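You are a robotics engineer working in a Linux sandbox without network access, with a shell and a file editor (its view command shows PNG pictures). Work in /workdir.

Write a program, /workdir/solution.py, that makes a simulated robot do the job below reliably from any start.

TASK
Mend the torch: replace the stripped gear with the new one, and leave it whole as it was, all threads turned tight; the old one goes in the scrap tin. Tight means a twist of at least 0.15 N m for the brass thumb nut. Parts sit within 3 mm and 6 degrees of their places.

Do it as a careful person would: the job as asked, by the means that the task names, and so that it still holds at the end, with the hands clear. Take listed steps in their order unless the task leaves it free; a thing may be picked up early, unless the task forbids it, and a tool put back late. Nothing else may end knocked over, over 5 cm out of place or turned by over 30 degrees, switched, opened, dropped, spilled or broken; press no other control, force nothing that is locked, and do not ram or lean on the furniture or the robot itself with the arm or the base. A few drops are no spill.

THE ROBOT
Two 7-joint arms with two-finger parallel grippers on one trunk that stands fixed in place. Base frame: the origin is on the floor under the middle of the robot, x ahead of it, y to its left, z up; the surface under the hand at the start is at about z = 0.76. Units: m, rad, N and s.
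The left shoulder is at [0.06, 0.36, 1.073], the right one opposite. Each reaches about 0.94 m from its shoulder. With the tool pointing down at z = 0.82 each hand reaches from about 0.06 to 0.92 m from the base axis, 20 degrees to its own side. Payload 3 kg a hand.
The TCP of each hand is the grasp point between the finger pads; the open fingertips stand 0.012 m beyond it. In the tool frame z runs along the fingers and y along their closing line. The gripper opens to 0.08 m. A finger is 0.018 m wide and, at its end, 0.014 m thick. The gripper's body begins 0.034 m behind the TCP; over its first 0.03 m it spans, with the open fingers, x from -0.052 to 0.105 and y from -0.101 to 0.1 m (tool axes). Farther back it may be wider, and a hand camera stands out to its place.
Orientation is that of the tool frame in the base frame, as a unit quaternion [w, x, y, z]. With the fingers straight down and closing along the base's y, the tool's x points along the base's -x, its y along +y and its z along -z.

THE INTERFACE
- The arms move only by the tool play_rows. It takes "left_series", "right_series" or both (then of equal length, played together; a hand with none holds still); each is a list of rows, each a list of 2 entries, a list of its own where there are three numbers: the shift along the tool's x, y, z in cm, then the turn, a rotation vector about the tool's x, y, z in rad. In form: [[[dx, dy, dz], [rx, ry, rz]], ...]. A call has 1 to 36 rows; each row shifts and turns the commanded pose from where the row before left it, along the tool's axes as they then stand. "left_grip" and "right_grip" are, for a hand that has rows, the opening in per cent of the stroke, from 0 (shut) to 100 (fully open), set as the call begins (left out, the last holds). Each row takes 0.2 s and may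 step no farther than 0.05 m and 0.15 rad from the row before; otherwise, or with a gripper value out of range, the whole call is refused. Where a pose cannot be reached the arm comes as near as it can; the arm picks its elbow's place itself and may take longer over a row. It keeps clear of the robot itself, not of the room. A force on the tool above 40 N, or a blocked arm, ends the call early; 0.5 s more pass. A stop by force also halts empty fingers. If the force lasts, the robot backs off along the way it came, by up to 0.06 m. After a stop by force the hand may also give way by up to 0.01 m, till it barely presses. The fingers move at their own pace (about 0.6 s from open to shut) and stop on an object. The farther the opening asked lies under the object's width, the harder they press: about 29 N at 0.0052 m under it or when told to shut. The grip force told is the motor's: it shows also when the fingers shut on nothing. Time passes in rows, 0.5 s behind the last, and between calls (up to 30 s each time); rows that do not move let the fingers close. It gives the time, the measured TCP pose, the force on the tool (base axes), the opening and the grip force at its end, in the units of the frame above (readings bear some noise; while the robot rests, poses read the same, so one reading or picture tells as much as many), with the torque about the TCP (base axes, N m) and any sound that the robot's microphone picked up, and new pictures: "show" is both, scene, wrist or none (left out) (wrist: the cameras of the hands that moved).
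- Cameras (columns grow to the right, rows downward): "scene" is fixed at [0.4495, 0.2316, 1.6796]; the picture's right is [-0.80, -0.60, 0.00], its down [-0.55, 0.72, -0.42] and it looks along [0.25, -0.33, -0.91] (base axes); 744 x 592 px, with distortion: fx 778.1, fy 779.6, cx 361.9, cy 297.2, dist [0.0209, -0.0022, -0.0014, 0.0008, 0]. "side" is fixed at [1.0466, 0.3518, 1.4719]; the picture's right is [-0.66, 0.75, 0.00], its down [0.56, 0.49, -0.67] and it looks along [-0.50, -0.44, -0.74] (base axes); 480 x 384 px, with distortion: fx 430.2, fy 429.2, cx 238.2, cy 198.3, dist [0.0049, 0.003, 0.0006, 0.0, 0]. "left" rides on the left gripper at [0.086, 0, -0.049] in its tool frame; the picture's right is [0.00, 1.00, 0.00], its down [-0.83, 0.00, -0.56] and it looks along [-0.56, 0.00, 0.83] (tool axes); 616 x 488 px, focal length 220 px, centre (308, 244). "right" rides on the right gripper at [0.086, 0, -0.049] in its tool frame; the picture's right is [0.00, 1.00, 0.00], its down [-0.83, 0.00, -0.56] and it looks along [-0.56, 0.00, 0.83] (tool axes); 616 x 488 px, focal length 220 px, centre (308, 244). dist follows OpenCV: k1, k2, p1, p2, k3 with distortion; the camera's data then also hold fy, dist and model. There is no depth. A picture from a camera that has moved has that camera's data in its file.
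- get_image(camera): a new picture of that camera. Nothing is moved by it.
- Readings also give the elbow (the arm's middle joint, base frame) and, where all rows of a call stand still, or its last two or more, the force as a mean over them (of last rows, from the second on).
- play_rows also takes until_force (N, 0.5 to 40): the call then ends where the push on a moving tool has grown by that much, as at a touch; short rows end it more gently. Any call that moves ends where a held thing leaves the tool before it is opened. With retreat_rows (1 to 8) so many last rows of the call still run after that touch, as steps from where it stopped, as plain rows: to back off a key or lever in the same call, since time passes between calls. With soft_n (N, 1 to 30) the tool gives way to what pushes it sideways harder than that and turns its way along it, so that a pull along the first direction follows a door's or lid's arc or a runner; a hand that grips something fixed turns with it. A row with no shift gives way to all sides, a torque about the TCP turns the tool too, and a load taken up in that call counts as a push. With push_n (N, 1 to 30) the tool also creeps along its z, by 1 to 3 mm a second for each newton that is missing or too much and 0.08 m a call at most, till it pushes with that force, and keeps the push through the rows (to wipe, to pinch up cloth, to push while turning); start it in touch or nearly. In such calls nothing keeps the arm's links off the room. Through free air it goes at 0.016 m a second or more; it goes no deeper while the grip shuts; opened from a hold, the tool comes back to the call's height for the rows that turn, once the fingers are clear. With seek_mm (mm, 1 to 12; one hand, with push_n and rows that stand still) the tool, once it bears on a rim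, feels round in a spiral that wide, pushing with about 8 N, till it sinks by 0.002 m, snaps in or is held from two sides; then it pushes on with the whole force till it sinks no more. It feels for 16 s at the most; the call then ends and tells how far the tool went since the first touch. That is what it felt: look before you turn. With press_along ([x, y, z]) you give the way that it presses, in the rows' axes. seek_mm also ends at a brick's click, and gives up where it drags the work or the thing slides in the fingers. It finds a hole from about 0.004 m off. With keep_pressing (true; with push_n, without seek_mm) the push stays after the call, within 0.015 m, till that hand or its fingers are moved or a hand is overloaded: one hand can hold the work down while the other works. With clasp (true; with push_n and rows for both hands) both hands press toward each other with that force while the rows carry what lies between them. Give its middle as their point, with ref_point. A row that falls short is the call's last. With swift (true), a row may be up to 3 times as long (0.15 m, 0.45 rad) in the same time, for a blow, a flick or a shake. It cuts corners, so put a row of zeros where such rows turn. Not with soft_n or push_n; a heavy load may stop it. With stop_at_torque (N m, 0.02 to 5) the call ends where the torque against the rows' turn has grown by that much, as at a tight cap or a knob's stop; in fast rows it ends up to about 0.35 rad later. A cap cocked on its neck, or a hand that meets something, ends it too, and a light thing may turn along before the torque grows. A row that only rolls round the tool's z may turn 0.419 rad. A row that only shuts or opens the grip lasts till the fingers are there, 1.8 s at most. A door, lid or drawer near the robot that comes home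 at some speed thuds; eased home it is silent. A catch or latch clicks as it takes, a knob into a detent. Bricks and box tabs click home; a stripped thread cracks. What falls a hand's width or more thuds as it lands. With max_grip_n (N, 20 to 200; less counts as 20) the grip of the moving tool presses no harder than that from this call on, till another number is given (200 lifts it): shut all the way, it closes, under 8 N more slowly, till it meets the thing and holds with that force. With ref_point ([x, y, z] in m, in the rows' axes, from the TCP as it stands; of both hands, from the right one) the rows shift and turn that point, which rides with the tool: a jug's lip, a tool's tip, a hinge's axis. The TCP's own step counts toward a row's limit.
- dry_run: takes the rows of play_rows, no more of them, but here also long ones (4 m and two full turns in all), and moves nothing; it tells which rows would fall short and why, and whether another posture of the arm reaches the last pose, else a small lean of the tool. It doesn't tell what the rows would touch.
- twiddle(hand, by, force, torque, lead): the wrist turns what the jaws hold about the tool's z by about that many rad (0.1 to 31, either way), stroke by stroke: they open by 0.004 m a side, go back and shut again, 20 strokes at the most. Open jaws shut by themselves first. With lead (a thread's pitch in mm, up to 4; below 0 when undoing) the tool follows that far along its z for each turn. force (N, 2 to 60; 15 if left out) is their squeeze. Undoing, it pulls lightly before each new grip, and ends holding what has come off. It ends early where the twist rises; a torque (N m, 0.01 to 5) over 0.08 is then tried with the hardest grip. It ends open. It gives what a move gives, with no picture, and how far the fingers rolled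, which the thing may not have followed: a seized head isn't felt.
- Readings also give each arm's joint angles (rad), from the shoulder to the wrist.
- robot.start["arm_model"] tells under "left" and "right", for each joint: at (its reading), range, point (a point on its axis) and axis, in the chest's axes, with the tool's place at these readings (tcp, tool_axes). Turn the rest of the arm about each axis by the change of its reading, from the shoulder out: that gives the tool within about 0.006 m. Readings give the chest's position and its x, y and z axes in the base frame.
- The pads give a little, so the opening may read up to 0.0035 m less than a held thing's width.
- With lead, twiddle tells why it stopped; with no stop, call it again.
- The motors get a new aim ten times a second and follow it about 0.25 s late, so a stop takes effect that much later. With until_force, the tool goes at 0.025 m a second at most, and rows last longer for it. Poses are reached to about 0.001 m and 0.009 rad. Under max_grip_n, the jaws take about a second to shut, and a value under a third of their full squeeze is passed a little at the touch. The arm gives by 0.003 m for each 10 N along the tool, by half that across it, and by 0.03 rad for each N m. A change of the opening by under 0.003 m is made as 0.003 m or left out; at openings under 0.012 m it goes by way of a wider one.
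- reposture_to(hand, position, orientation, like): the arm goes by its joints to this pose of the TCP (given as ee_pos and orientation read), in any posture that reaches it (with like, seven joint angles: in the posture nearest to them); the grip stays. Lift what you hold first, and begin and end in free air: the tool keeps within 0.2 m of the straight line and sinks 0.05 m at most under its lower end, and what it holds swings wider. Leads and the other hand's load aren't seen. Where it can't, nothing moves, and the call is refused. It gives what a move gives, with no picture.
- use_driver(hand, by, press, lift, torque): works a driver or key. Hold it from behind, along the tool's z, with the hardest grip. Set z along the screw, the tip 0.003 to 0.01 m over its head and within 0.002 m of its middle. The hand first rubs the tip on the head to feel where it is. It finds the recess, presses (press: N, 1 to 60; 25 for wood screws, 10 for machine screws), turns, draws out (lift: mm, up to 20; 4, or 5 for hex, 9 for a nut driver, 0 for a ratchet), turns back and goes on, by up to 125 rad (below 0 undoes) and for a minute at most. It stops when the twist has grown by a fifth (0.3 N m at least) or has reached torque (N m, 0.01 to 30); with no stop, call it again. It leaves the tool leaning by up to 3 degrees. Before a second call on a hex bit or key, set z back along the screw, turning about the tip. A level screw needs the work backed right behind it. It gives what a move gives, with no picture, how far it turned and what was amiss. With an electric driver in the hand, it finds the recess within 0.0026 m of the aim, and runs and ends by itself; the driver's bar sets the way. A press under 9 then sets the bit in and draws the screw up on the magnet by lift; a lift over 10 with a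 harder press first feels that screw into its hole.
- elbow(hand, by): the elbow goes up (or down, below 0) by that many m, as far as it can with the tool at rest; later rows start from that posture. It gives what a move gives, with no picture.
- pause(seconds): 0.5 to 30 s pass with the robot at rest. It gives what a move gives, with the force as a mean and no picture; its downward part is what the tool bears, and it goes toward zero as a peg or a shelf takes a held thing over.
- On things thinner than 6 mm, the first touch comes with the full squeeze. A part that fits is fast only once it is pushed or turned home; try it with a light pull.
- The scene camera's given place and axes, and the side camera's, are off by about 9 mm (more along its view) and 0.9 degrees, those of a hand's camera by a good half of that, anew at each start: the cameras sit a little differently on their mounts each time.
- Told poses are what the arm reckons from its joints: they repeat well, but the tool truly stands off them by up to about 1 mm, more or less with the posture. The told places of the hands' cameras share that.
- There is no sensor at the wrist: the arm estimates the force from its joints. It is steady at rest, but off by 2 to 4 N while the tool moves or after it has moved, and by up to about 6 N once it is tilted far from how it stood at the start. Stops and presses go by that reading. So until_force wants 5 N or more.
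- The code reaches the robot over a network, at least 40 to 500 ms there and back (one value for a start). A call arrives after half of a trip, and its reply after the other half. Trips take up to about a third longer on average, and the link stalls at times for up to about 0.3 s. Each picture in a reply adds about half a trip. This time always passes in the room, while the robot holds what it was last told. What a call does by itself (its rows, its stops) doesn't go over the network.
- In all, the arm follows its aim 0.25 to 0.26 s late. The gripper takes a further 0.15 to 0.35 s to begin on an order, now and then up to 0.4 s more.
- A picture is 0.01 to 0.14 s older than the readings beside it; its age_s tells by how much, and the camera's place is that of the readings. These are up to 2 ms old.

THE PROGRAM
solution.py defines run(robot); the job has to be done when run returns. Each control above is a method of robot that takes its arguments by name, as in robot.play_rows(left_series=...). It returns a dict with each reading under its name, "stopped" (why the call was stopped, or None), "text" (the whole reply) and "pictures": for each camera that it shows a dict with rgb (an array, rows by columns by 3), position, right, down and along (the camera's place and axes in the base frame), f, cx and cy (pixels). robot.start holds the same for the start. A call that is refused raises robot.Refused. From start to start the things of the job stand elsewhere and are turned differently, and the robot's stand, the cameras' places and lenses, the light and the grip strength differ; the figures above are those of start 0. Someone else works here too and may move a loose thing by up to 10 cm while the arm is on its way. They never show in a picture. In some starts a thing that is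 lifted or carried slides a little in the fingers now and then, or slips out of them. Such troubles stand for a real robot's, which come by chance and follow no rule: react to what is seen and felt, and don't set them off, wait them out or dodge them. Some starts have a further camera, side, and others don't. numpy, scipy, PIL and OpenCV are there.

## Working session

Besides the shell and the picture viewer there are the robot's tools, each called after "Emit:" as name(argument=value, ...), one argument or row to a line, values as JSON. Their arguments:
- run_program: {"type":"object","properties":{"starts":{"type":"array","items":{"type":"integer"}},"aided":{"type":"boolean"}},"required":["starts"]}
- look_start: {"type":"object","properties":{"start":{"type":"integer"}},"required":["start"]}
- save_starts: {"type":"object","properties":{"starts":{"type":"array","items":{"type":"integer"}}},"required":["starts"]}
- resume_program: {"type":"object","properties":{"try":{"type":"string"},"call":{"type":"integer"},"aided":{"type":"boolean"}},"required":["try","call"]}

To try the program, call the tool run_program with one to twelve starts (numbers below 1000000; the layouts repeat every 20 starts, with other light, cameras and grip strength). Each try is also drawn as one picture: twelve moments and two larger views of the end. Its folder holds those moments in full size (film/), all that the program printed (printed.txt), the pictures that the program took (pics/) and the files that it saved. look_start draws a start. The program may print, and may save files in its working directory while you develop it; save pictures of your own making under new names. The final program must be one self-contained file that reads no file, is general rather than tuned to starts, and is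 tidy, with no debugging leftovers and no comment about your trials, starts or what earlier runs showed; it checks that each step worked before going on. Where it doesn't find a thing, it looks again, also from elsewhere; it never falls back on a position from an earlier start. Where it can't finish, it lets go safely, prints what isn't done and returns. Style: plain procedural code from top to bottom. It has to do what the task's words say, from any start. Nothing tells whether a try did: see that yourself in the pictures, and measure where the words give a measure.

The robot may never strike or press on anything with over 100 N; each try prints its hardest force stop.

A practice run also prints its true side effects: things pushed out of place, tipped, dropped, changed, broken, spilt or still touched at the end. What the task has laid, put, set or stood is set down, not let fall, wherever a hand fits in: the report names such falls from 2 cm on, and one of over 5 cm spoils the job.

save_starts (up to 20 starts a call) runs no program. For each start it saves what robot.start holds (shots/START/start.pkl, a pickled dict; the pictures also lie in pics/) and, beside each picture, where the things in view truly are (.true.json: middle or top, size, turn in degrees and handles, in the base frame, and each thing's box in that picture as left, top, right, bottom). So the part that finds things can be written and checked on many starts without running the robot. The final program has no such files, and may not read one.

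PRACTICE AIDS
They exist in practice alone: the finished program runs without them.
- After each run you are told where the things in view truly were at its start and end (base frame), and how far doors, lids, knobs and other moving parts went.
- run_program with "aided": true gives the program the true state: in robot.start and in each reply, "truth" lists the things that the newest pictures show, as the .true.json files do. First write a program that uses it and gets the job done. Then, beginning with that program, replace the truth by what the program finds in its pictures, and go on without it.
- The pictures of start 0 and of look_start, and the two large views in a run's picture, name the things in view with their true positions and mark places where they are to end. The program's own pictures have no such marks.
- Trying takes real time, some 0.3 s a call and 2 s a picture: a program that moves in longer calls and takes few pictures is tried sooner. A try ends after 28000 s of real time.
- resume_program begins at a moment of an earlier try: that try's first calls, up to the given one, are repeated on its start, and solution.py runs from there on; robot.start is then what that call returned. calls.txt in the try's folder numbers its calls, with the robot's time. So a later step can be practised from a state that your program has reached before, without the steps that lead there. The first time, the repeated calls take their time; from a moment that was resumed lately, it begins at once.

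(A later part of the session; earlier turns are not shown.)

```bash
cd /workdir && ls && wc -l src/*.py
```

```text
D.pkl
Ls0.pkl
Ls1.pkl
Ls2.pkl
Sc.pkl
bun.py
calib.py
dbg.py
dev.py
e.py
e1.py
ed.py
fcal.py
fcal2.py
he14.npy
lay.py
lay2.py
layouts.pkl
lg.sh
m14.npy
mk.py
mock.py
mockall.sh
old_e_move.py
pics
refit.py
runs
shots
show.py
solution.py
src
src_014
src_016
src_018
start0
t1.py
t10.py
t11.py
t12.py
t13.py
t14.py
t15.py
t16.py
t17.py
t2.py
t3.py
t4.py
t5.py
t6.py
t7.py
t8.py
t9.py
tl.sh
tools.py
tri.py
v
x1.py
xlib.py
xp.py
  128 src/a_geom.py
   63 src/b_model.py
  133 src/c_vision.py
  165 src/d_find.py
  185 src/e_plan.py
  113 src/f_move.py
  211 src/g_handle.py
  304 src/h_steps.py
   78 src/i_run.py
 1380 total
```

```bash
cd /workdir && cat src/a_geom.py src/b_model.py src/c_vision.py
```

```text
from contextlib import suppress
from itertools import product

import cv2
import numpy as np
from scipy.spatial.transform import Rotation

MM = 0.001
TABLE = 0.76
inv = np.linalg.inv


# ---------------------------------------------------------------- poses and solids

def frame(x=0.0, y=0.0, z=0.0, yaw=0.0):
    c, s = np.cos(yaw), np.sin(yaw)
    return np.array([[c, -s, 0, x], [s, c, 0, y], [0, 0, 1, z], [0, 0, 0, 1.0]])


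NOWHERE = frame(z=-10)


def twist(shift=(0, 0, 0), turn=(0, 0, 0)):
    pose = frame(*shift)
    pose[:3, :3] = Rotation.from_rotvec(turn).as_matrix()
    return pose


def untwist(pose):
    return np.r_[pose[:3, 3], Rotation.from_matrix(pose[:3, :3]).as_rotvec()]


def carry(pose, points):
    return np.asarray(points) @ pose[:3, :3].T + pose[:3, 3]


def yaw_of(pose):
    return np.arctan2(pose[1, 0], pose[0, 0])


def level(pose, height=TABLE):
    return frame(*pose[:2, 3], height, yaw_of(pose))


def lies_flat(pose):
    return pose[2, 2] > 0.99 and pose[2, 3] < TABLE + 0.005


def raised(pose, height):
    return frame(z=height) @ pose


def distance(one, other):
    return np.linalg.norm(one[:3, 3] - other[:3, 3])


def wrap(angle):
    return (angle + np.pi) % (2 * np.pi) - np.pi


def unit(vectors):
    return vectors / (np.linalg.norm(vectors, axis=-1, keepdims=True) + 1e-12)


def box(colour, x0, x1, y0, y1, z0, z1, is_round=False):
    """A solid is (colour, is_round, map from the unit cube or cylinder). Measures are in mm."""
    low, high = np.array([x0, y0, z0]) * MM, np.array([x1, y1, z1]) * MM
    return colour, is_round, frame(*(low + high) / 2) @ np.diag([*(high - low) / 2, 1])


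def rod(colour, x, y, radius, z0, z1):
    return box(colour, x - radius, x + radius, y - radius, y + radius, z0, z1, True)


def barrel(colour, x0, x1, y, z, radius):
    return placed(twist(turn=(0, np.pi / 2, 0)), [rod(colour, -z, y, radius, x0, x1)])[0]


def placed(pose, solids):
    return [(colour, is_round, pose @ shape) for colour, is_round, shape in solids]


def cast(solids, eye, rays):
    """For each ray, the index of the first solid that it meets (-1: none) and how far along that is."""
    first, depth = np.full(len(rays), -1), np.full(len(rays), np.inf)
    with np.errstate(all="ignore"):
        for index, (_, is_round, shape) in enumerate(solids):
            back = inv(shape)
            start, way = carry(back, eye), back[:3, :3] @ rays.T
            one, other = (-1 - start[:, None]) / way, (1 - start[:, None]) / way
            near, far = np.minimum(one, other), np.maximum(one, other)
            if is_round:
                square = way[0] ** 2 + way[1] ** 2
                middle = -(start[:2] @ way[:2]) / square
                half = np.sqrt(middle ** 2 - (start[:2] @ start[:2] - 1) / square)
                near[0], far[0] = middle - half, middle + half
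            near, far = near.max(0), far.min(0)
            hit = (near < far) & (near > 0) & (near < depth)
            first[hit], depth[hit] = index, near[hit]
    return first, depth


def outline(solid, eye, spacing):
    """Points and directions along a solid's edges, and along its two horizons if it is round."""
    _, is_round, shape = solid
    size = 2 * np.linalg.norm(shape[:3, :3], axis=0)
    points, ways = [], []

    def line(through, axis):
        count = int(min(size[axis] / spacing, 40) + 0.5)
        along = np.eye(3)[axis]
        points.append(through + np.outer((2 * np.arange(count) + 1 - count) / max(count, 1), along))
        ways.append(np.tile(along, (count, 1)))

    if is_round:
        angle = np.linspace(0, 2 * np.pi, int(np.pi * size[0] / spacing) + 3, endpoint=False)
        for z in (1, -1)[:1 + int(size[2] > 0.3 * MM)]:
            points.append(np.c_[np.cos(angle), np.sin(angle), 0 * angle + z])
            ways.append(np.c_[-np.sin(angle), np.cos(angle), 0 * angle])
        x, y, _ = carry(inv(shape), eye)
        for side in (-1, 1):
            horizon = np.arctan2(y, x) + side * np.arccos(1 / max(np.hypot(x, y), 1))
            line([np.cos(horizon), np.sin(horizon), 0], 2)
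    else:
        for axis in range(3):
            for corner in ((0, 1, 1), (0, 1, -1), (0, -1, 1), (0, -1, -1)):
                line(np.roll(corner, axis), axis)
    return carry(shape, np.vstack(points)), unit(np.vstack(ways) @ shape[:3, :3].T)


# ---------------------------------------------------------------- what the things look like

COLOURS = {
    "wood": (140, 76, 42), "floor": (125, 110, 92), "paper": (205, 195, 182), "black": (20, 14, 12),
    "grey": (50, 43, 40), "yellow": (202, 148, 28), "red": (170, 27, 16), "tin": (135, 20, 14),
    "steel": (112, 100, 92), "white": (202, 192, 182), "green": (32, 72, 28), "blue": (31, 60, 130),
    "brass": (189, 136, 46), "knurl": (111, 60, 6), "orange": (215, 104, 30), "rust": (75, 14, 3),
    "brown": (115, 66, 33), "umber": (34, 11, 4), "shade": (100, 14, 10),
}
STUDS = (-59.5, 79.5)
AXLE, PIN, DOWELS, KNOB = 26.5, -9.5, -23.5, 34.1
TOOTH = 0.0022


def gear_solids(face, teeth):
    return [rod(teeth, 0, 0, 19.4, 0, 6.7), rod(face, 0, 0, 19.4, 6.7, 6.8), rod(teeth, 0, 0, 7.2, 6.7, 17.8),
            rod(face, 0, 0, 7.2, 17.8, 17.9), rod("black", 0, 0, 2.1, 17.9, 18)]


NUT = [rod("knurl", 0, 0, 5, 0, 4), rod("knurl", 0, 0, 12.6, 4, 13.8), rod("brass", 0, 0, 12.6, 13.8, 13.9),
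       rod("black", 0, 0, 3.1, 13.9, 14)]
SOLIDS = {
    "body": [box("black", -94, 92, -35.5, 35.5, 0.5, 10.8), box("yellow", -101, -93.8, -33.3, 33.3, 1, 53),
             barrel("yellow", -110.3, -101, 0, 31, 25.5), barrel("yellow", -135.2, -110.3, 0, 31, 30),
             barrel("black", -145.6, -135.2, 0, 31, 30.2), box("red", -126.1, -115.1, -6.6, 6.6, 58, 63.5),
             box("green", -85.7, -47.7, -28, -13.8, 10, 13.9), barrel("green", -83.3, -45.3, 21.4, 17, 6.8),
             rod("white", -37.5, 0, 8.7, 12, 30), rod("black", -37.5, 0, 2, 30, 30.1),
             rod("steel", PIN, 0, 2, 12, 22.7), rod("black", AXLE, 0, 7, 10, 20), rod("steel", AXLE, 0, 2, 20, 29),
             *[rod("black", x, 0, 5.3, 10, 47.6) for x in STUDS], *[rod("steel", x, 0, 3, 47.6, 63.1) for x in STUDS],
             *[rod("black", DOWELS, y, 3.9, 10, 30.6) for y in (-25.8, 25.8)],
             *[rod("steel", DOWELS, y, 2.5, 30.6, 36.4) for y in (-25.8, 25.8)]],
    "cover": [box("yellow", -92.4, 92.4, -36, 36, 0, 38.8), box("yellow", -17, 17, -7, 7, 38.8, 51.4),
              rod("yellow", AXLE, 0, 9.3, 38.8, 52.6), *[rod("black", x, 0, 4, 38.8, 38.9) for x in STUDS]],
    "crank": [rod("grey", 0, 0, 9.6, 52.6, 70.9), box("grey", 0, 39.9, -4.6, 4.6, 62, 69.7),
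              rod("red", KNOB, 0, 6.6, 69.7, 84.8)],
    "bridge": [box("blue", -19, 19, -31.9, 31.9, 0, 2.4), box("blue", -10.7, 10.7, -5, 5, 2.4, 15),
               *[rod("black", 0, y, 3, 2.4, 2.5) for y in (-25.8, 25.8)]],
    "head nut": NUT,
    "tail nut": NUT,
    "new gear": gear_solids("orange", "rust"),
    "old gear": gear_solids("brown", "umber"),
    "tin": [box("shade", -41, 41, -24.5, 24.5, 2.5, 4), *[box("tin", x - 1, x + 1, -24.5, 24.5, 2.5, 21) for x in (-41, 41)],
            box("shade", -32, 32, -33.5, 33.5, 2.5, 4), *[box("tin", -32, 32, y - 1, y + 1, 2.5, 21) for y in (-33.5, 33.5)],
            *[rod("tin", x, y, 10, 2.5, 21) for x in (-32, 32) for y in (-24.5, 24.5)]],
    "leaflet": placed(twist(turn=(0, 0.295, 0)), [box("paper", 0, 3, -210, 210, 0, 303)]),
    "table": [box("wood", 0, 900, -1500, 0, -25, 0)],
}

# Edges of a finger in the tool frame, y counted from its pad: two ends (mm), sign of the step in brightness, points.
FINGER_EDGES = [
    (7.19, 8.81, 10.94, 6.10, -0.46, 11.60, 1, 8),
    (8.80, 9.29, 6.32, 8.87, 9.38, -6.29, -1, 14),
    (8.47, 7.92, -5.87, -9.90, 7.89, -5.89, -1, 10),
    (-8.73, 7.80, -5.44, -9.30, -0.21, -5.02, -1, 8),
    (-8.87, -0.05, -1.69, -6.93, 0.31, 2.67, -1, 6),
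    (8.55, 14.27, 13.21, 9.04, 14.38, -0.48, 0, 12),
    (8.63, 12.62, -0.61, 10.55, 22.94, -18.97, 0, 20),
    (10.67, 25.08, -21.48, 11.01, 24.92, -31.88, 0, 12),
    (-8.84, 7.75, -5.72, -10.13, 15.78, -19.31, 0, 16),
    (-9.98, 11.56, -22.91, -10.33, 11.57, -27.99, 0, 6),
]


# ---------------------------------------------------------------- fitting a model's edges to pictures

FOCAL, CENTRE = 220.4, np.array([307.5, 243.5])
OPPONENT = np.array([[0.3, 0.3, 0.3], [1, -1, 0], [0, 1, -1]], np.float32)
LENS = frame(0.086, 0, -0.0486) @ twist(turn=(0, -0.5972, 0)) @ frame(yaw=np.pi / 2)

where = {}
mount = {"left": LENS, "right": LENS}


def pixels(camera, points):
    seen = carry(inv(camera), points)
    return CENTRE + FOCAL * seen[..., :2] / np.maximum(seen[..., 2:], MM)


def rays_through(camera, spots):
    return np.c_[(spots - CENTRE) / FOCAL, np.ones(len(spots))] @ camera[:3, :3].T


def sample(image, spots):
    spots = spots.astype(np.float32)
    return cv2.remap(image, spots[..., 0], spots[..., 1], cv2.INTER_CUBIC, borderMode=cv2.BORDER_REPLICATE)


def make_view(hand, rgb, tool, opening):
    image = cv2.GaussianBlur(rgb.astype(np.float32), (0, 0), 0.6) @ OPPONENT.T
    return {"hand": hand, "rgb": rgb, "image": image, "tool": tool, "opening": opening}


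def camera_of(view):
    return view["tool"] @ mount[view["hand"]]


def finger_solids(opening):
    half = opening / MM / 2
    finger = [box(None, -9.5, 9.5, half, half + 14.5, -6, 12.3), box(None, -11, 11, half + 7, half + 20, -34, -4),
              box(None, -11, 11, half + 7, half + 26, -34, -12)]
    return finger + placed(frame(yaw=np.pi), finger)


def scenery(view, poses):
    """The solids of the given things and of the hand that took the view, and the owner of each."""
    solids = placed(view["tool"], finger_solids(view["opening"]) + [box(None, -34, 34, -102, 102, -100, -33)])
    owners = ["hand"] * len(solids)
    for name, pose in poses.items():
        solids += placed(pose, SOLIDS[name])
        owners += [name] * len(SOLIDS[name])
    return solids, np.array(owners)


def across(camera, points, ways):
    spots = pixels(camera, points)
    along = unit(pixels(camera, points + ways * 0.1 * MM) - spots)
    return spots, np.c_[along[:, 1], -along[:, 0]]


def visible_edges(view, names, poses):
    """Edge points of the named things that part two colours in this view, with the colour step across each."""
    camera = camera_of(view)
    eye = camera[:3, 3]
    solids, owners = scenery(view, poses)
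    spacing = max(4 * distance(poses[names[0]], camera) / FOCAL, 1.5 * MM)
    pieces = {index: outline(solids[index], eye, spacing) for index in np.flatnonzero(np.isin(owners, names))}
    source = np.concatenate([np.full(len(piece[0]), index) for index, piece in pieces.items()])
    points, ways = (np.vstack(column) for column in zip(*pieces.values()))
    spots, normals = across(camera, points, ways)
    probes = spots + np.array([-2.0, -0.5, 0.5, 2.0])[:, None, None] * normals
    first = cast(solids, eye, rays_through(camera, probes.reshape(-1, 2)))[0].reshape(4, -1)
    palette = np.array([COLOURS.get(solid[0], (np.nan,) * 3) for solid in solids] + [COLOURS["floor"]]) @ OPPONENT.T
    colour = palette[first]
    step = colour[2] - colour[1]
    keep = (colour[0] == colour[1]).all(1) & (colour[2] == colour[3]).all(1) & (np.linalg.norm(step, axis=1) > 35)
    keep &= (first[1:3] == source).any(0) & (cast(solids, eye, points - eye)[1] > 0.99)
    keep &= (abs(spots - CENTRE) < CENTRE - 4).all(1)
    return points[keep], normals[keep], step[keep], source[keep]


def find_edges(image, spots, normals, steps, reach):
    """How far along its normal each expected colour step lies, and how clear it is (0: not there)."""
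    stride = 0.5 if reach < 8 else 1.0
    offsets = np.arange(-reach - 2 * stride, reach + 2.1 * stride, stride)
    profile = sample(image, spots[:, None] + normals[:, None] * offsets[:, None])
    slope, offsets = (profile[:, 2:] - profile[:, :-2]) / (2 * stride), offsets[2:-2]
    size = np.linalg.norm(steps, axis=1)[:, None]
    strength = np.linalg.norm(slope, axis=2)
    match = np.where(size > 0, np.einsum("nsc,nc->ns", slope, unit(steps)), strength)
    before, peak, after = match[:, :-2], match[:, 1:-1], match[:, 2:]
    clarity = np.minimum(peak / np.maximum(0.25 * size, 20), 1) * (peak / (strength[:, 1:-1] + 1e-6)) ** 2
    clarity *= (peak >= before) & (peak > after) & (clarity > 0.2)
    best = np.arange(len(spots)), np.argmax(clarity * np.exp(-0.5 * (offsets / reach) ** 2), axis=1)
    fine = (after - before)[best] / np.maximum((2 * peak - before - after)[best], 1e-6)
    return offsets[best[1]] + np.clip(fine, -1, 1) * stride / 2, clarity[best]


def adjust(pose, prior, slack, sightings, scale):
    """The pose that best lays the sighted edge points on their edges and stays within slack of the prior."""
    def misses(trial):
        return np.concatenate([((pixels(camera, carry(trial, points)) - found) * normals).sum(1)
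                               for camera, points, found, normals, _ in sightings])

    clarity = np.concatenate([sighting[4] for sighting in sightings])
    for _ in range(4):
        miss = misses(pose)
        slopes = np.array([misses(pose @ twist(*nudge.reshape(2, 3))) - miss for nudge in np.eye(6) * 1e-5]) / 1e-5
        weight = clarity / (1 + (miss / scale) ** 2) / max(1, scale) ** 2
        hold = 1 / np.asarray(slack) ** 2
        change = np.linalg.solve((slopes * weight) @ slopes.T + np.diag(hold),
                                 -(slopes * weight) @ miss - hold * untwist(inv(prior) @ pose))
        pose = pose @ twist(change[:3], change[3:])
    return pose, np.mean((abs(misses(pose)) < max(1.5, 2.25 * scale)) & (clarity > 0))


def fit(views, names, guess, slack, reaches=(12, 6, 3, 2)):
    """Fits things that move as one; guess is the pose of the first. Gives its pose and the share of edges found."""
    riders = {name: inv(where[names[0]]) @ where[name] for name in names[1:]}
    nearest = min(distance(camera_of(view), guess) for view in views)
    pose, share = guess, 0.0
    for reach in np.maximum(reaches, TOOTH * FOCAL / nearest if "gear" in names[0] else 0):
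        poses = {**where, names[0]: pose, **{name: pose @ offset for name, offset in riders.items()}}
        sightings = []
        for view in views:
            points, normals, steps, _ = visible_edges(view, names, poses)
            if len(points) >= 10:
                spots = pixels(camera_of(view), points)
                offsets, clarity = find_edges(view["image"], spots, normals, steps, reach)
                found = spots + normals * offsets[:, None]
                sightings.append((camera_of(view), carry(inv(pose), points), found, normals, clarity))
        if not sightings:
            return guess, 0.0
        pose, share = adjust(pose, guess, slack, sightings, reach / 3)
    return pose, share
```

```bash
cd /workdir && cat src/d_find.py src/e_plan.py src/f_move.py
```

```text
# ---------------------------------------------------------------- calibration and search

def finger_edges(opening):
    """Points on the edges of both fingers in the tool frame, with the direction and colour step of each."""
    points, ways, steps = [], [], []
    for *ends, sign, count in FINGER_EDGES:
        start, end = np.reshape(ends, (2, 3)) * MM + [0, opening / 2, 0]
        for side in (-1, 1):
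            points.append(np.linspace(start, end, count + 2)[1:-1] * [1, side, 1])
            ways.append(np.tile(unit(end - start) * [1, side, 1], (count, 1)))
            steps.append(np.tile(np.array([90.0, 20, 12]) * -side * sign, (count, 1)))
    return np.vstack(points), np.vstack(ways), np.vstack(steps)


def likely_lenses(views):
    """Of many places where the camera might sit on the hand, those that put the fingers on the strongest edges."""
    shifts = (np.array(list(np.ndindex(25, 25, 17))) - [12, 12, 8]) * [0.0015, 0.0015, 0.003] @ LENS[:3, :3].T
    score = 0
    for view in views:
        points, ways, steps = finger_edges(view["opening"])
        spots, aside = pixels(LENS, points - shifts[:, None]), 2.5 * across(LENS, points, ways)[1]
        brightness = cv2.GaussianBlur(view["image"][..., 0], (0, 0), 1.2)
        change = sample(brightness, spots + aside) - sample(brightness, spots - aside)
        score += np.clip(np.where(steps[:, 0], change * np.sign(steps[:, 0]), abs(change) / 2), -40, 40).sum(1)
    return [frame(*shifts[index]) @ LENS for index in np.argsort(-score)[:12]]


def calibrate(hand, views):
    """Finds how the camera really sits on the hand from where the fingers show. Gives the share of edges found."""
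    def settle(lens):
        for reach in (5, 3, 3, 2, 2):
            sightings = []
            for view in views:
                points, ways, steps = finger_edges(view["opening"])
                spots, normals = across(lens, points, ways)
                offsets, clarity = find_edges(view["image"], spots, normals, steps, reach)
                sightings.append((np.eye(4), points, spots + normals * offsets[:, None], normals, clarity))
            seen, share = adjust(inv(lens), inv(LENS), [0.01] * 3 + [0.012] * 3, sightings, reach / 4)
            lens = inv(seen)
        return lens, share

    mount[hand], share = max(map(settle, likely_lenses(views)), key=lambda result: result[1])
    return share


CELL = 0.004
GRID = np.stack(np.meshgrid(np.arange(0.4, 1.15, CELL), np.arange(-0.7, 0.8, CELL), indexing="ij"), axis=-1)


def from_above(views, height, hidden_by):
    """A picture of the plane at a height over the table, made up of the nearest views, and which cells it shows."""
    points = np.dstack([GRID, np.full(GRID.shape[:2], TABLE + height)])
    picture, nearest = np.zeros(points.shape, np.float32), np.full(GRID.shape[:2], 0.6)
    for view in views:
        camera = camera_of(view)
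        spots, rays = pixels(camera, points), points - camera[:3, 3]
        length = np.linalg.norm(rays, axis=2)
        seen = (abs(spots - CENTRE) < CENTRE).all(2) & (length < nearest)
        seen[seen] = cast(scenery(view, hidden_by)[0], camera[:3, 3], rays[seen])[1] > 1
        picture[seen] = sample(cv2.GaussianBlur(view["rgb"], (0, 0), 1), spots)[seen]
        nearest[seen] = length[seen]
    return picture, nearest < 0.6


def border(before, after):
    """The longest straight border from one kind of cell to the other down the rows: its row at each column."""
    before, after = (cv2.erode(np.uint8(kind), np.ones((3, 1))) > 0 for kind in (before, after))
    rows, columns = np.nonzero(before[:-6] & after[6:])
    best, line = 40, None
    for slope in np.linspace(-0.3, 0.3, 121):
        offset = rows - slope * columns + 200
        votes = np.convolve(np.bincount(np.int32(offset + 0.5), minlength=3), np.ones(3), "same")
        if votes.max() > best:
            on_line = abs(offset - votes.argmax()) < 3
            best, line = votes.max(), np.polyfit(columns[on_line], rows[on_line] + 3, 1)
    return None if line is None else np.polyval(line, np.arange(before.shape[1]))


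def find_furniture(views):
    """Finds the table's near left corner and the leaflet that stands behind the work."""
    picture, seen = from_above(views, 0, {})
    brightness = picture.sum(2) + 1
    redness, yellowness = np.moveaxis(-np.diff(picture, axis=2), 2, 0) / brightness
    wood = seen & (redness > 0.14) & (yellowness < 0.24)
    pale = seen & (redness < 0.125) & (yellowness < 0.14) & (brightness > 150)
    (x0, y0), ys = GRID[0, 0], GRID[0, :, 1]
    front, end, foot = border(pale, wood), border(wood.T, pale.T), border(wood, pale)
    if front is not None:
        left = ys[-1] if end is None else y0 + CELL * end[int(np.clip(front.mean() + 20, 0, len(end) - 1))]
        where["table"] = frame(x0 + CELL * np.interp(left, ys, front), left, TABLE, np.arctan(front[0] - front[1]))
    if foot is not None:
        seeds = [frame(x0 + CELL * row, y, TABLE, np.arctan(foot[0] - foot[1])) for row, y in zip(foot[::12], ys[::12])]
        fits = [fit(views, ["leaflet"], seed, [0.01, 0.05, MM, MM, 0.02, 0.03], (16, 8, 4)) for seed in seeds]
        pose, share = max(fits, key=lambda result: result[1])
        if share > 0.5:
            where["leaflet"] = pose


# How to search for a thing: the colour, height and width of its main patch, and how many turns of 30 degrees to try.
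LOOKS = {"body": ("yellow", 0.04, 0.06, 12), "cover": ("yellow", 0.035, 0.06, 12), "tin": ("tin", 0.012, 0.06, 6),
         "bridge": ("blue", 0.004, 0.035, 6), "new gear": ("orange", 0.007, 0.034, 0),
         "old gear": ("umber", 0.006, 0.04, 0), "head nut": ("yellow", 0.014, 0.024, 0),
         "tail nut": ("yellow", 0.014, 0.024, 0)}


def resting(name):
    """How far a thing on the table may be from a fair guess, in shift and turn."""
    return [0.03, 0.03, 0.0015, 0.006, 0.006, 0.5] if LOOKS[name][3] else [0.03, 0.03, 0.0001, 0.002, 0.002, 0.001]


def in_sight(view, name, pose, others):
    """The part of a thing that would show in a view, neither cut off nor hidden by the hand or by other things."""
    camera = camera_of(view)
    eye = camera[:3, 3]
    points = np.vstack([outline(solid, eye, 0.01)[0] for solid in placed(pose, SOLIDS[name])])
    clear = cast(scenery(view, others)[0], eye, points - eye)[1] > 1
    return np.mean(clear & (abs(pixels(camera, points) - CENTRE) < CENTRE).all(1))


def patch_contrast(tint, seen, width):
    """For each cell, how much a patch of that width stands out from what lies around it."""
    middle, around = (cv2.blur(tint * seen, (size, size)) / (cv2.blur(np.float32(seen), (size, size)) + 0.1)
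                      for size in (int(width / CELL), int(3 * width / CELL)))
    return middle - around


def rim_contrast(tint, seen, width):
    """For each cell, how clearly a disc of that width stands out on all sides, which a shadow doesn't."""
    tint, total = np.where(seen, tint, np.nan), 0
    for turn in TURNS:
        way = np.array([np.cos(turn), np.sin(turn)])
        inner, outer = (np.roll(tint, np.int32(np.round(way * (width / 2 / CELL + off))), (0, 1)) for off in (-0.7, 1.2))
        total += np.nan_to_num(np.tanh((inner - outer) / 15))
    return total


def search(views, names):
    """Looks on the table for things that move as one, round their last place if they have been seen before.
    Gives the first one's pose and the share found."""
    colour, height, width, turns = LOOKS[names[0]]
    others = {name: pose for name, pose in where.items() if name not in (*names, "table")}
    picture, seen = from_above(views, height, others)
    x, y, _ = np.moveaxis(carry(inv(where["table"]), np.dstack([GRID, 0 * seen])), 2, 0)
    seen &= (x > 0.004) & (x < 0.36) & (y < -0.004)
    tint = picture @ OPPONENT.T @ unit(OPPONENT @ np.subtract(COLOURS[colour], COLOURS["wood"]))
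    contrast = (patch_contrast if turns else rim_contrast)(tint, seen, width) * seen
    last = where.get(names[0], NOWHERE)
    if last[2, 3] > 0:
        contrast *= np.linalg.norm(GRID - last[:2, 3], axis=2) < 0.16
    best = np.eye(4), 0.0
    for _ in range(8 if turns else 100):
        if contrast.max() < 2 or best[1] > 0.85:
            break
        spot = GRID[np.unravel_index(contrast.argmax(), contrast.shape)]
        contrast[np.linalg.norm(GRID - spot, axis=2) < (width if turns else 0.007)] = 0
        seed = frame(*spot, TABLE)
        view = max(views, key=lambda view: in_sight(view, names[0], seed, others) / distance(camera_of(view), seed))
        for yaw in np.arange(max(turns, 1)) * np.pi / 6:
            pose, _ = fit([view], names, seed @ frame(yaw=yaw), resting(names[0]), (20, 12, 6) if turns else (6, 4))
            pose, share = fit([view], names, level(pose), resting(names[0]), (4, 2))
            share *= min(in_sight(view, names[0], pose, others) / 0.6, 1)
            best = max(best, (pose, share), key=lambda result: result[1])
    return best


# ---------------------------------------------------------------- room and reach

DOWN = np.diag([-1.0, 1, -1, 1])
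SIDE = {"left": 1, "right": -1}
AMPLE, SCANT, HOVER = 0.01, 0.003, 0.05
SHAPES = {name: np.array([solid[2] for solid in solids]) for name, solids in SOLIDS.items()}
HAND = np.array([solid[2] for solid in finger_solids(0.032) + [
    box(None, -52, 35, -102, 102, -130, -34), box(None, 30, 106, -30, 30, -110, -34),
    box(None, -58, 58, -58, 58, -330, -130)]])

# Where each part sits in the torch.
SEATS = {"body": frame(), "old gear": frame(PIN * MM, 0, 0.012), "new gear": frame(PIN * MM, 0, 0.012),
         "bridge": frame(DOWELS * MM, 0, 0.031), "cover": frame(0, 0, 0.012), "crank": frame(AXLE * MM, 0, 0.012),
         "head nut": frame(STUDS[0] * MM, 0, 0.051), "tail nut": frame(STUDS[1] * MM, 0, 0.051)}
NUTS = ("head nut", "tail nut")
ROUND = NUTS + ("old gear", "new gear")

# How each part is gripped, in mm: the TCP's x and z in the part, the opening to come with, the opening once shut.
GRIPS = {"head nut": (0, 17.5, 32, 23.5), "tail nut": (0, 17.5, 32, 23.5), "old gear": (0, 22, 24, 12.3),
         "new gear": (0, 22, 24, 12.3), "bridge": (0, 21, 19, 10.5), "cover": (-4, 54.5, 28, 13.5),
         "crank": (0, 69, 32, 19.2)}
LEANS = (0, 0.3, -0.3, -0.5, -0.7)
TURNS = np.arange(24) * np.pi / 12
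SWING = 1.65

torch = [name for name in SEATS if name != "new gear"]


def with_riders(name):
    return ["cover", "crank"] if name == "cover" else [name]


def group(name):
    """The things that now move as one with the named thing, the leading one first."""
    return list(torch) if name in torch else with_riders(name)


def detach(names):
    torch[:] = [name for name in torch if name not in names]


def relocate(names, pose):
    change = pose @ inv(where[names[0]])
    for name in names:
        where[name] = change @ where[name]


def bulk(names):
    return np.concatenate([where[name] @ SHAPES[name] for name in names])


def obstacles(ignored=()):
    names = [name for name in where if name not in (*ignored, "table")]
    return bulk(names) if names else NOWHERE[None]


def gap(ones, others):
    """A lower bound on the distance between two sets of boxes; below 0 where they may overlap."""
    def apart(ones, others):
        half = np.linalg.norm(ones[:, :3, :3], axis=1)
        local = abs(inv(ones)[:, None, :3] @ others[None])
        return ((local[..., 3] - 1 - local[..., :3].sum(3)) * half[:, None]).max(2)

    return np.maximum(apart(ones, others), apart(others, ones).T).min()


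def shoulder(hand):
    return np.array([0.06, 0.36 * SIDE[hand], 1.073])


def middle_heading(hand, pose):
    x, y, _ = pose[:3, 3] - shoulder(hand)
    return np.arctan2(y, x) - 0.8 * SIDE[hand]


def heading(hand, pose):
    """The hand's yaw, counted on from the middle of its wrist's range."""
    middle = middle_heading(hand, pose)
    return middle + wrap(yaw_of(pose @ DOWN) - middle)


def spare_reach(hand, pose):
    wrist, axis = carry(pose, [0, 0, -0.2104]) - shoulder(hand), pose[:3, 2]
    wrist -= 0.088 * unit(wrist - (wrist @ axis) * axis)
    return min(0.714 - np.linalg.norm(wrist), 0.1 * (2.85 - abs(heading(hand, pose) - middle_heading(hand, pose))))


def room(hand, pose, blocks):
    """How far a pose of the hand is from touching something or from being out of reach."""
    spare, heights = spare_reach(hand, pose), (pose @ HAND)[-3:, 2]
    over_table = min(heights[:, 3] - abs(heights[:, :3]).sum(1)) - TABLE
    return spare if spare < -0.02 else min(spare, over_table, gap(pose @ HAND, blocks))


def grip_on(name, pose, turn=0.0, lean=0.0):
    """The hand's pose for gripping a part that stands at pose."""
    x, z = np.array(GRIPS[name][:2]) * MM
    tips = pose @ frame(x, 0, z - 0.012 + 0.006 * abs(lean), turn)
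    if pose[2, 2] > 0.99:
        tips = level(tips, tips[2, 3])
    return tips @ twist(turn=(0, -lean, 0)) @ frame(z=0.012) @ DOWN


def best_grip(hand, name, pose, lean=0.0, either_way=False, ignored=()):
    """The room that the best grip on a loose part at pose leaves, and the hand's turn against the part for it."""
    blocks = obstacles([*with_riders(name), *ignored])
    turns = TURNS if name in ROUND else TURNS[::12] if either_way else TURNS[:1]

    def merit(turn):
        grip = grip_on(name, pose, turn, lean)
        spare = min(room(hand, grip, blocks), room(hand, raised(grip, HOVER), blocks), 2 * AMPLE)
        return spare - 0.0002 * abs(heading(hand, grip) + 0.8 * SIDE[hand]), turn

    return max(map(merit, turns))


def on_table(shapes):
    """How far the boxes stay from the table's front edge and left end, and before the line of the leaflet's foot."""
    local = inv(where["table"]) @ shapes
    low, high = (local[:, :2, 3] + side * abs(local[:, :2, :3]).sum(2) for side in (-1, 1))
    depth = (inv(where["table"]) @ where["leaflet"])[0, 3] if "leaflet" in where else 0.25
    return min(low[:, 0].min(), -high[:, 1].max(), depth + 0.01 - high[:, 0].max())


def work_poses(body):
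    """Poses that the left hand has to take at a torch that lies at body."""
    poses = [grip_on(name, body @ SEATS[name]) for name in ("new gear", "bridge", "cover")]
    poses += [grip_on("crank", body @ SEATS["crank"], turn) for turn in np.linspace(0, SWING, 5)]
    return poses + [grip_on(nut, body @ SEATS[nut], yaw - yaw_of(body)) for nut in NUTS for yaw in (-1.1, 0, 1.1)]


def displacement(place):
    """How far the torch lies from a place, measured at its nuts."""
    return max(distance(level(place) @ SEATS[nut], level(where["body"]) @ SEATS[nut]) for nut in NUTS)


def best_torch_place():
    """The nearest place for the torch that gives the left hand room and reach for the work."""
    blocks = obstacles(torch + ["new gear"])

    def merit(place):
        shapes = place @ SHAPES["body"]
        rooms = np.minimum([room("left", pose, blocks) for pose in work_poses(place)], 0.02)
        worst = min(rooms[:8].min(), rooms[9::3].min(), gap(shapes, blocks), on_table(shapes) + 0.025)
        away = displacement(place)
        return worst + 0.3 * (rooms.mean() + rooms.min()) - 0.06 * away - 0.002 * (away > MM)

    shifts = [(x, y) for x, y in product(np.arange(-6, 7) * 0.009, repeat=2) if np.hypot(x, y) < 0.056]
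    return max((frame(*shift) @ where["body"] @ frame(yaw=turn) for shift in shifts for turn in (-0.2, 0, 0.2)), key=merit)


def shortfall(spare):
    """The detour that it is worth to get ample room instead."""
    return 6000 * (AMPLE - spare) ** 2


def free_spot(hand, name, near, turn=0.0, lean=0.0, kept_free=()):
    """A place on the table where a hand with this grip can set a part down and the left hand take it upright.
    Gives the room there and the part's pose."""
    blocks = obstacles(with_riders(name))
    taken = np.concatenate([blocks, *kept_free])
    shapes = inv(where[name]) @ bulk(with_riders(name))
    spots = [carry(where["table"], [x, y, 0]) for x in np.arange(0.03, 0.28, 0.015) for y in np.arange(-0.03, -0.9, -0.02)]

    def detour(spot):
        stretch = np.linalg.norm((spot - shoulder("left"))[:2])
        return np.linalg.norm(spot[:2] - near[:2, 3]) + 0.7 * max(stretch - 0.7, 0)

    checks = [lambda pose: min(spare_reach(hand, grip_on(name, pose, turn, lean)), on_table(pose @ shapes) - 0.01),
              lambda pose: gap(pose @ shapes, taken) - 0.005,
              lambda pose: room(hand, grip_on(name, pose, turn, lean), blocks),
              lambda pose: AMPLE if (hand, turn, lean) == ("left", 0, 0) else best_grip("left", name, pose)[0]]
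    least, best = np.inf, None
    for spot in sorted(spots, key=detour):
        for yaw in TURNS[::2]:
            pose, spare = frame(*spot, yaw), AMPLE
            cost = detour(spot) + 0.02 * abs(wrap(yaw - yaw_of(where[name])))
            for check in checks:
                if cost + shortfall(spare) < least:
                    spare = min(spare, check(pose))
            if cost + shortfall(spare) < least:
                least, best = cost + shortfall(spare), (spare, pose)
    return best


# ---------------------------------------------------------------- moving and looking

STILL = [[0, 0, 0], [0, 0, 0]]
# Ways round an obstacle: how much higher, how much nearer to the robot, and what parts of the turn are made halfway.
DETOURS = sorted(product(np.arange(0, 0.2, 0.012), (0, 0.04, 0.08, 0.16), ([0.5], [0], [1], [0, 1])),
                 key=lambda way: way[0] + way[1])
RESTS = {hand: frame(0.45, 0.45 * side, 1.03) @ DOWN for hand, side in SIDE.items()}

state = {}
tool = {}
held = {"left": {}, "right": {}}
lens_offsets = {"left": [], "right": []}


class Stuck(Exception):
    pass


def set_tool(hand, pose):
    tool[hand] = pose
    where.update({name: pose @ offset for name, offset in held[hand].items()})


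def note(reply):
    state["reply"] = reply
    for hand in SIDE:
        w, x, y, z = reply[hand + "_orientation"]
        set_tool(hand, twist(reply[hand + "_ee_pos"], Rotation.from_quat([x, y, z, w]).as_rotvec()))


def width(hand):
    return state["reply"][hand + "_grip_width"]


def play(hand, rows, opening=None, **options):
    """Plays rows for one hand and tells why they were stopped, or None."""
    if opening is not None:
        options[hand + "_grip"] = opening / 0.08 * 100
    for first in range(0, len(rows), 36):
        note(state["robot"].play_rows(**{hand + "_series": rows[first:first + 36]}, **options))
        if state["reply"]["stopped"]:
            break
    return state["reply"]["stopped"]


def set_fingers(hand, opening, **options):
    play(hand, [STILL], opening, **options)


def look(hand):
    play(hand, [STILL], show="wrist")
    picture = state["reply"]["pictures"][hand]
    axes = np.transpose([picture[axis] for axis in ("right", "down", "along")])
    camera = twist(picture["position"], Rotation.from_matrix(axes).as_rotvec())
    lens_offsets[hand].append(untwist(inv(tool[hand] @ LENS) @ camera))
    set_tool(hand, camera @ inv(LENS @ twist(*np.mean(lens_offsets[hand], axis=0).reshape(2, 3))))
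    return make_view(hand, picture["rgb"], tool[hand], width(hand))


def between(hand, start, end, step):
    """Poses along the straight way from start to end, without start, turning within the wrist's range."""
    start, end = (np.r_[pose[:3, 3], heading(hand, pose), untwist(inv(level(pose @ DOWN)) @ pose @ DOWN)[3:]]
                  for pose in (start, end))
    count = int(max(np.linalg.norm((end - start)[:3]) / step, np.linalg.norm((end - start)[3:]) / 0.13)) + 1
    return [frame(*way[:4]) @ twist(turn=way[4:]) @ DOWN for way in np.linspace(start, end, count + 1)[1:]]


def route(hand, corners, step):
    return corners[:1] + [pose for leg in zip(corners, corners[1:]) for pose in between(hand, *leg, step)]


def move(hand, *targets, step=0.02, **options):
    poses = route(hand, [tool[hand], *targets], step)
    changes = [untwist(inv(one) @ other) for one, other in zip(poses, poses[1:])]
    return play(hand, [[list(change[:3] * 100), list(change[3:])] for change in changes], **options)


def feel(hand, target):
    """Moves slowly until the hand is there, or has touched something twice."""
    if move(hand, target, step=0.004, until_force=7) and distance(tool[hand], target) > 0.004:
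        move(hand, target, step=0.004, until_force=7)


def roll(hand, angle, rate=0.4, rise=0.0, **options):
    """Turns the hand about its own axis, counterclockwise as seen from above, once it has risen or begun to push."""
    count = int(abs(angle) / rate) + 1
    first = [[[0, 0, -100 * rise], [0, 0, 0]]] if rise else [STILL] * 3 * ("push_n" in options)
    return play(hand, first + [[[0, 0, 0], [0, 0, -angle / count]]] * count, **options)


def travel(hand, target, **options):
    """Goes up, over and down to target, as low as leaves the hand and its load clear. The other hand makes way."""
    other = "right" if hand == "left" else "left"
    if target is not RESTS[hand] and distance(tool[other], RESTS[other]) > 0.03:
        travel(other, RESTS[other])
    blocks = obstacles(held[hand])
    moving = np.concatenate([HAND] + [offset @ SHAPES[name] for name, offset in held[hand].items()])
    best = -np.inf, None
    for rise, back, parts in DETOURS:
        top = max(tool[hand][2, 3], target[2, 3]) + rise
        first, last = (raised(pose, top - pose[2, 3]) for pose in (tool[hand], target))
        straight = np.array(route(hand, [first, last], 0.02))
        middles = straight[np.int32(np.multiply(parts, len(straight) - 1))]
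        middles[:, :3, 3] = (first + last)[:3, 3] / 2 - [back, 0, 0]
        way = [first, *middles, last]
        clearance = min(min(gap(pose @ moving, blocks), spare_reach(hand, pose) + 0.012)
                        for pose in route(hand, way, 0.02))
        best = max(best, (clearance - 0.02 * (rise + back), way), key=lambda option: option[0])
        if best[0] > 0.007:
            break
    return move(hand, *best[1], target, step=0.02 if held[hand] else 0.03, **options)
```

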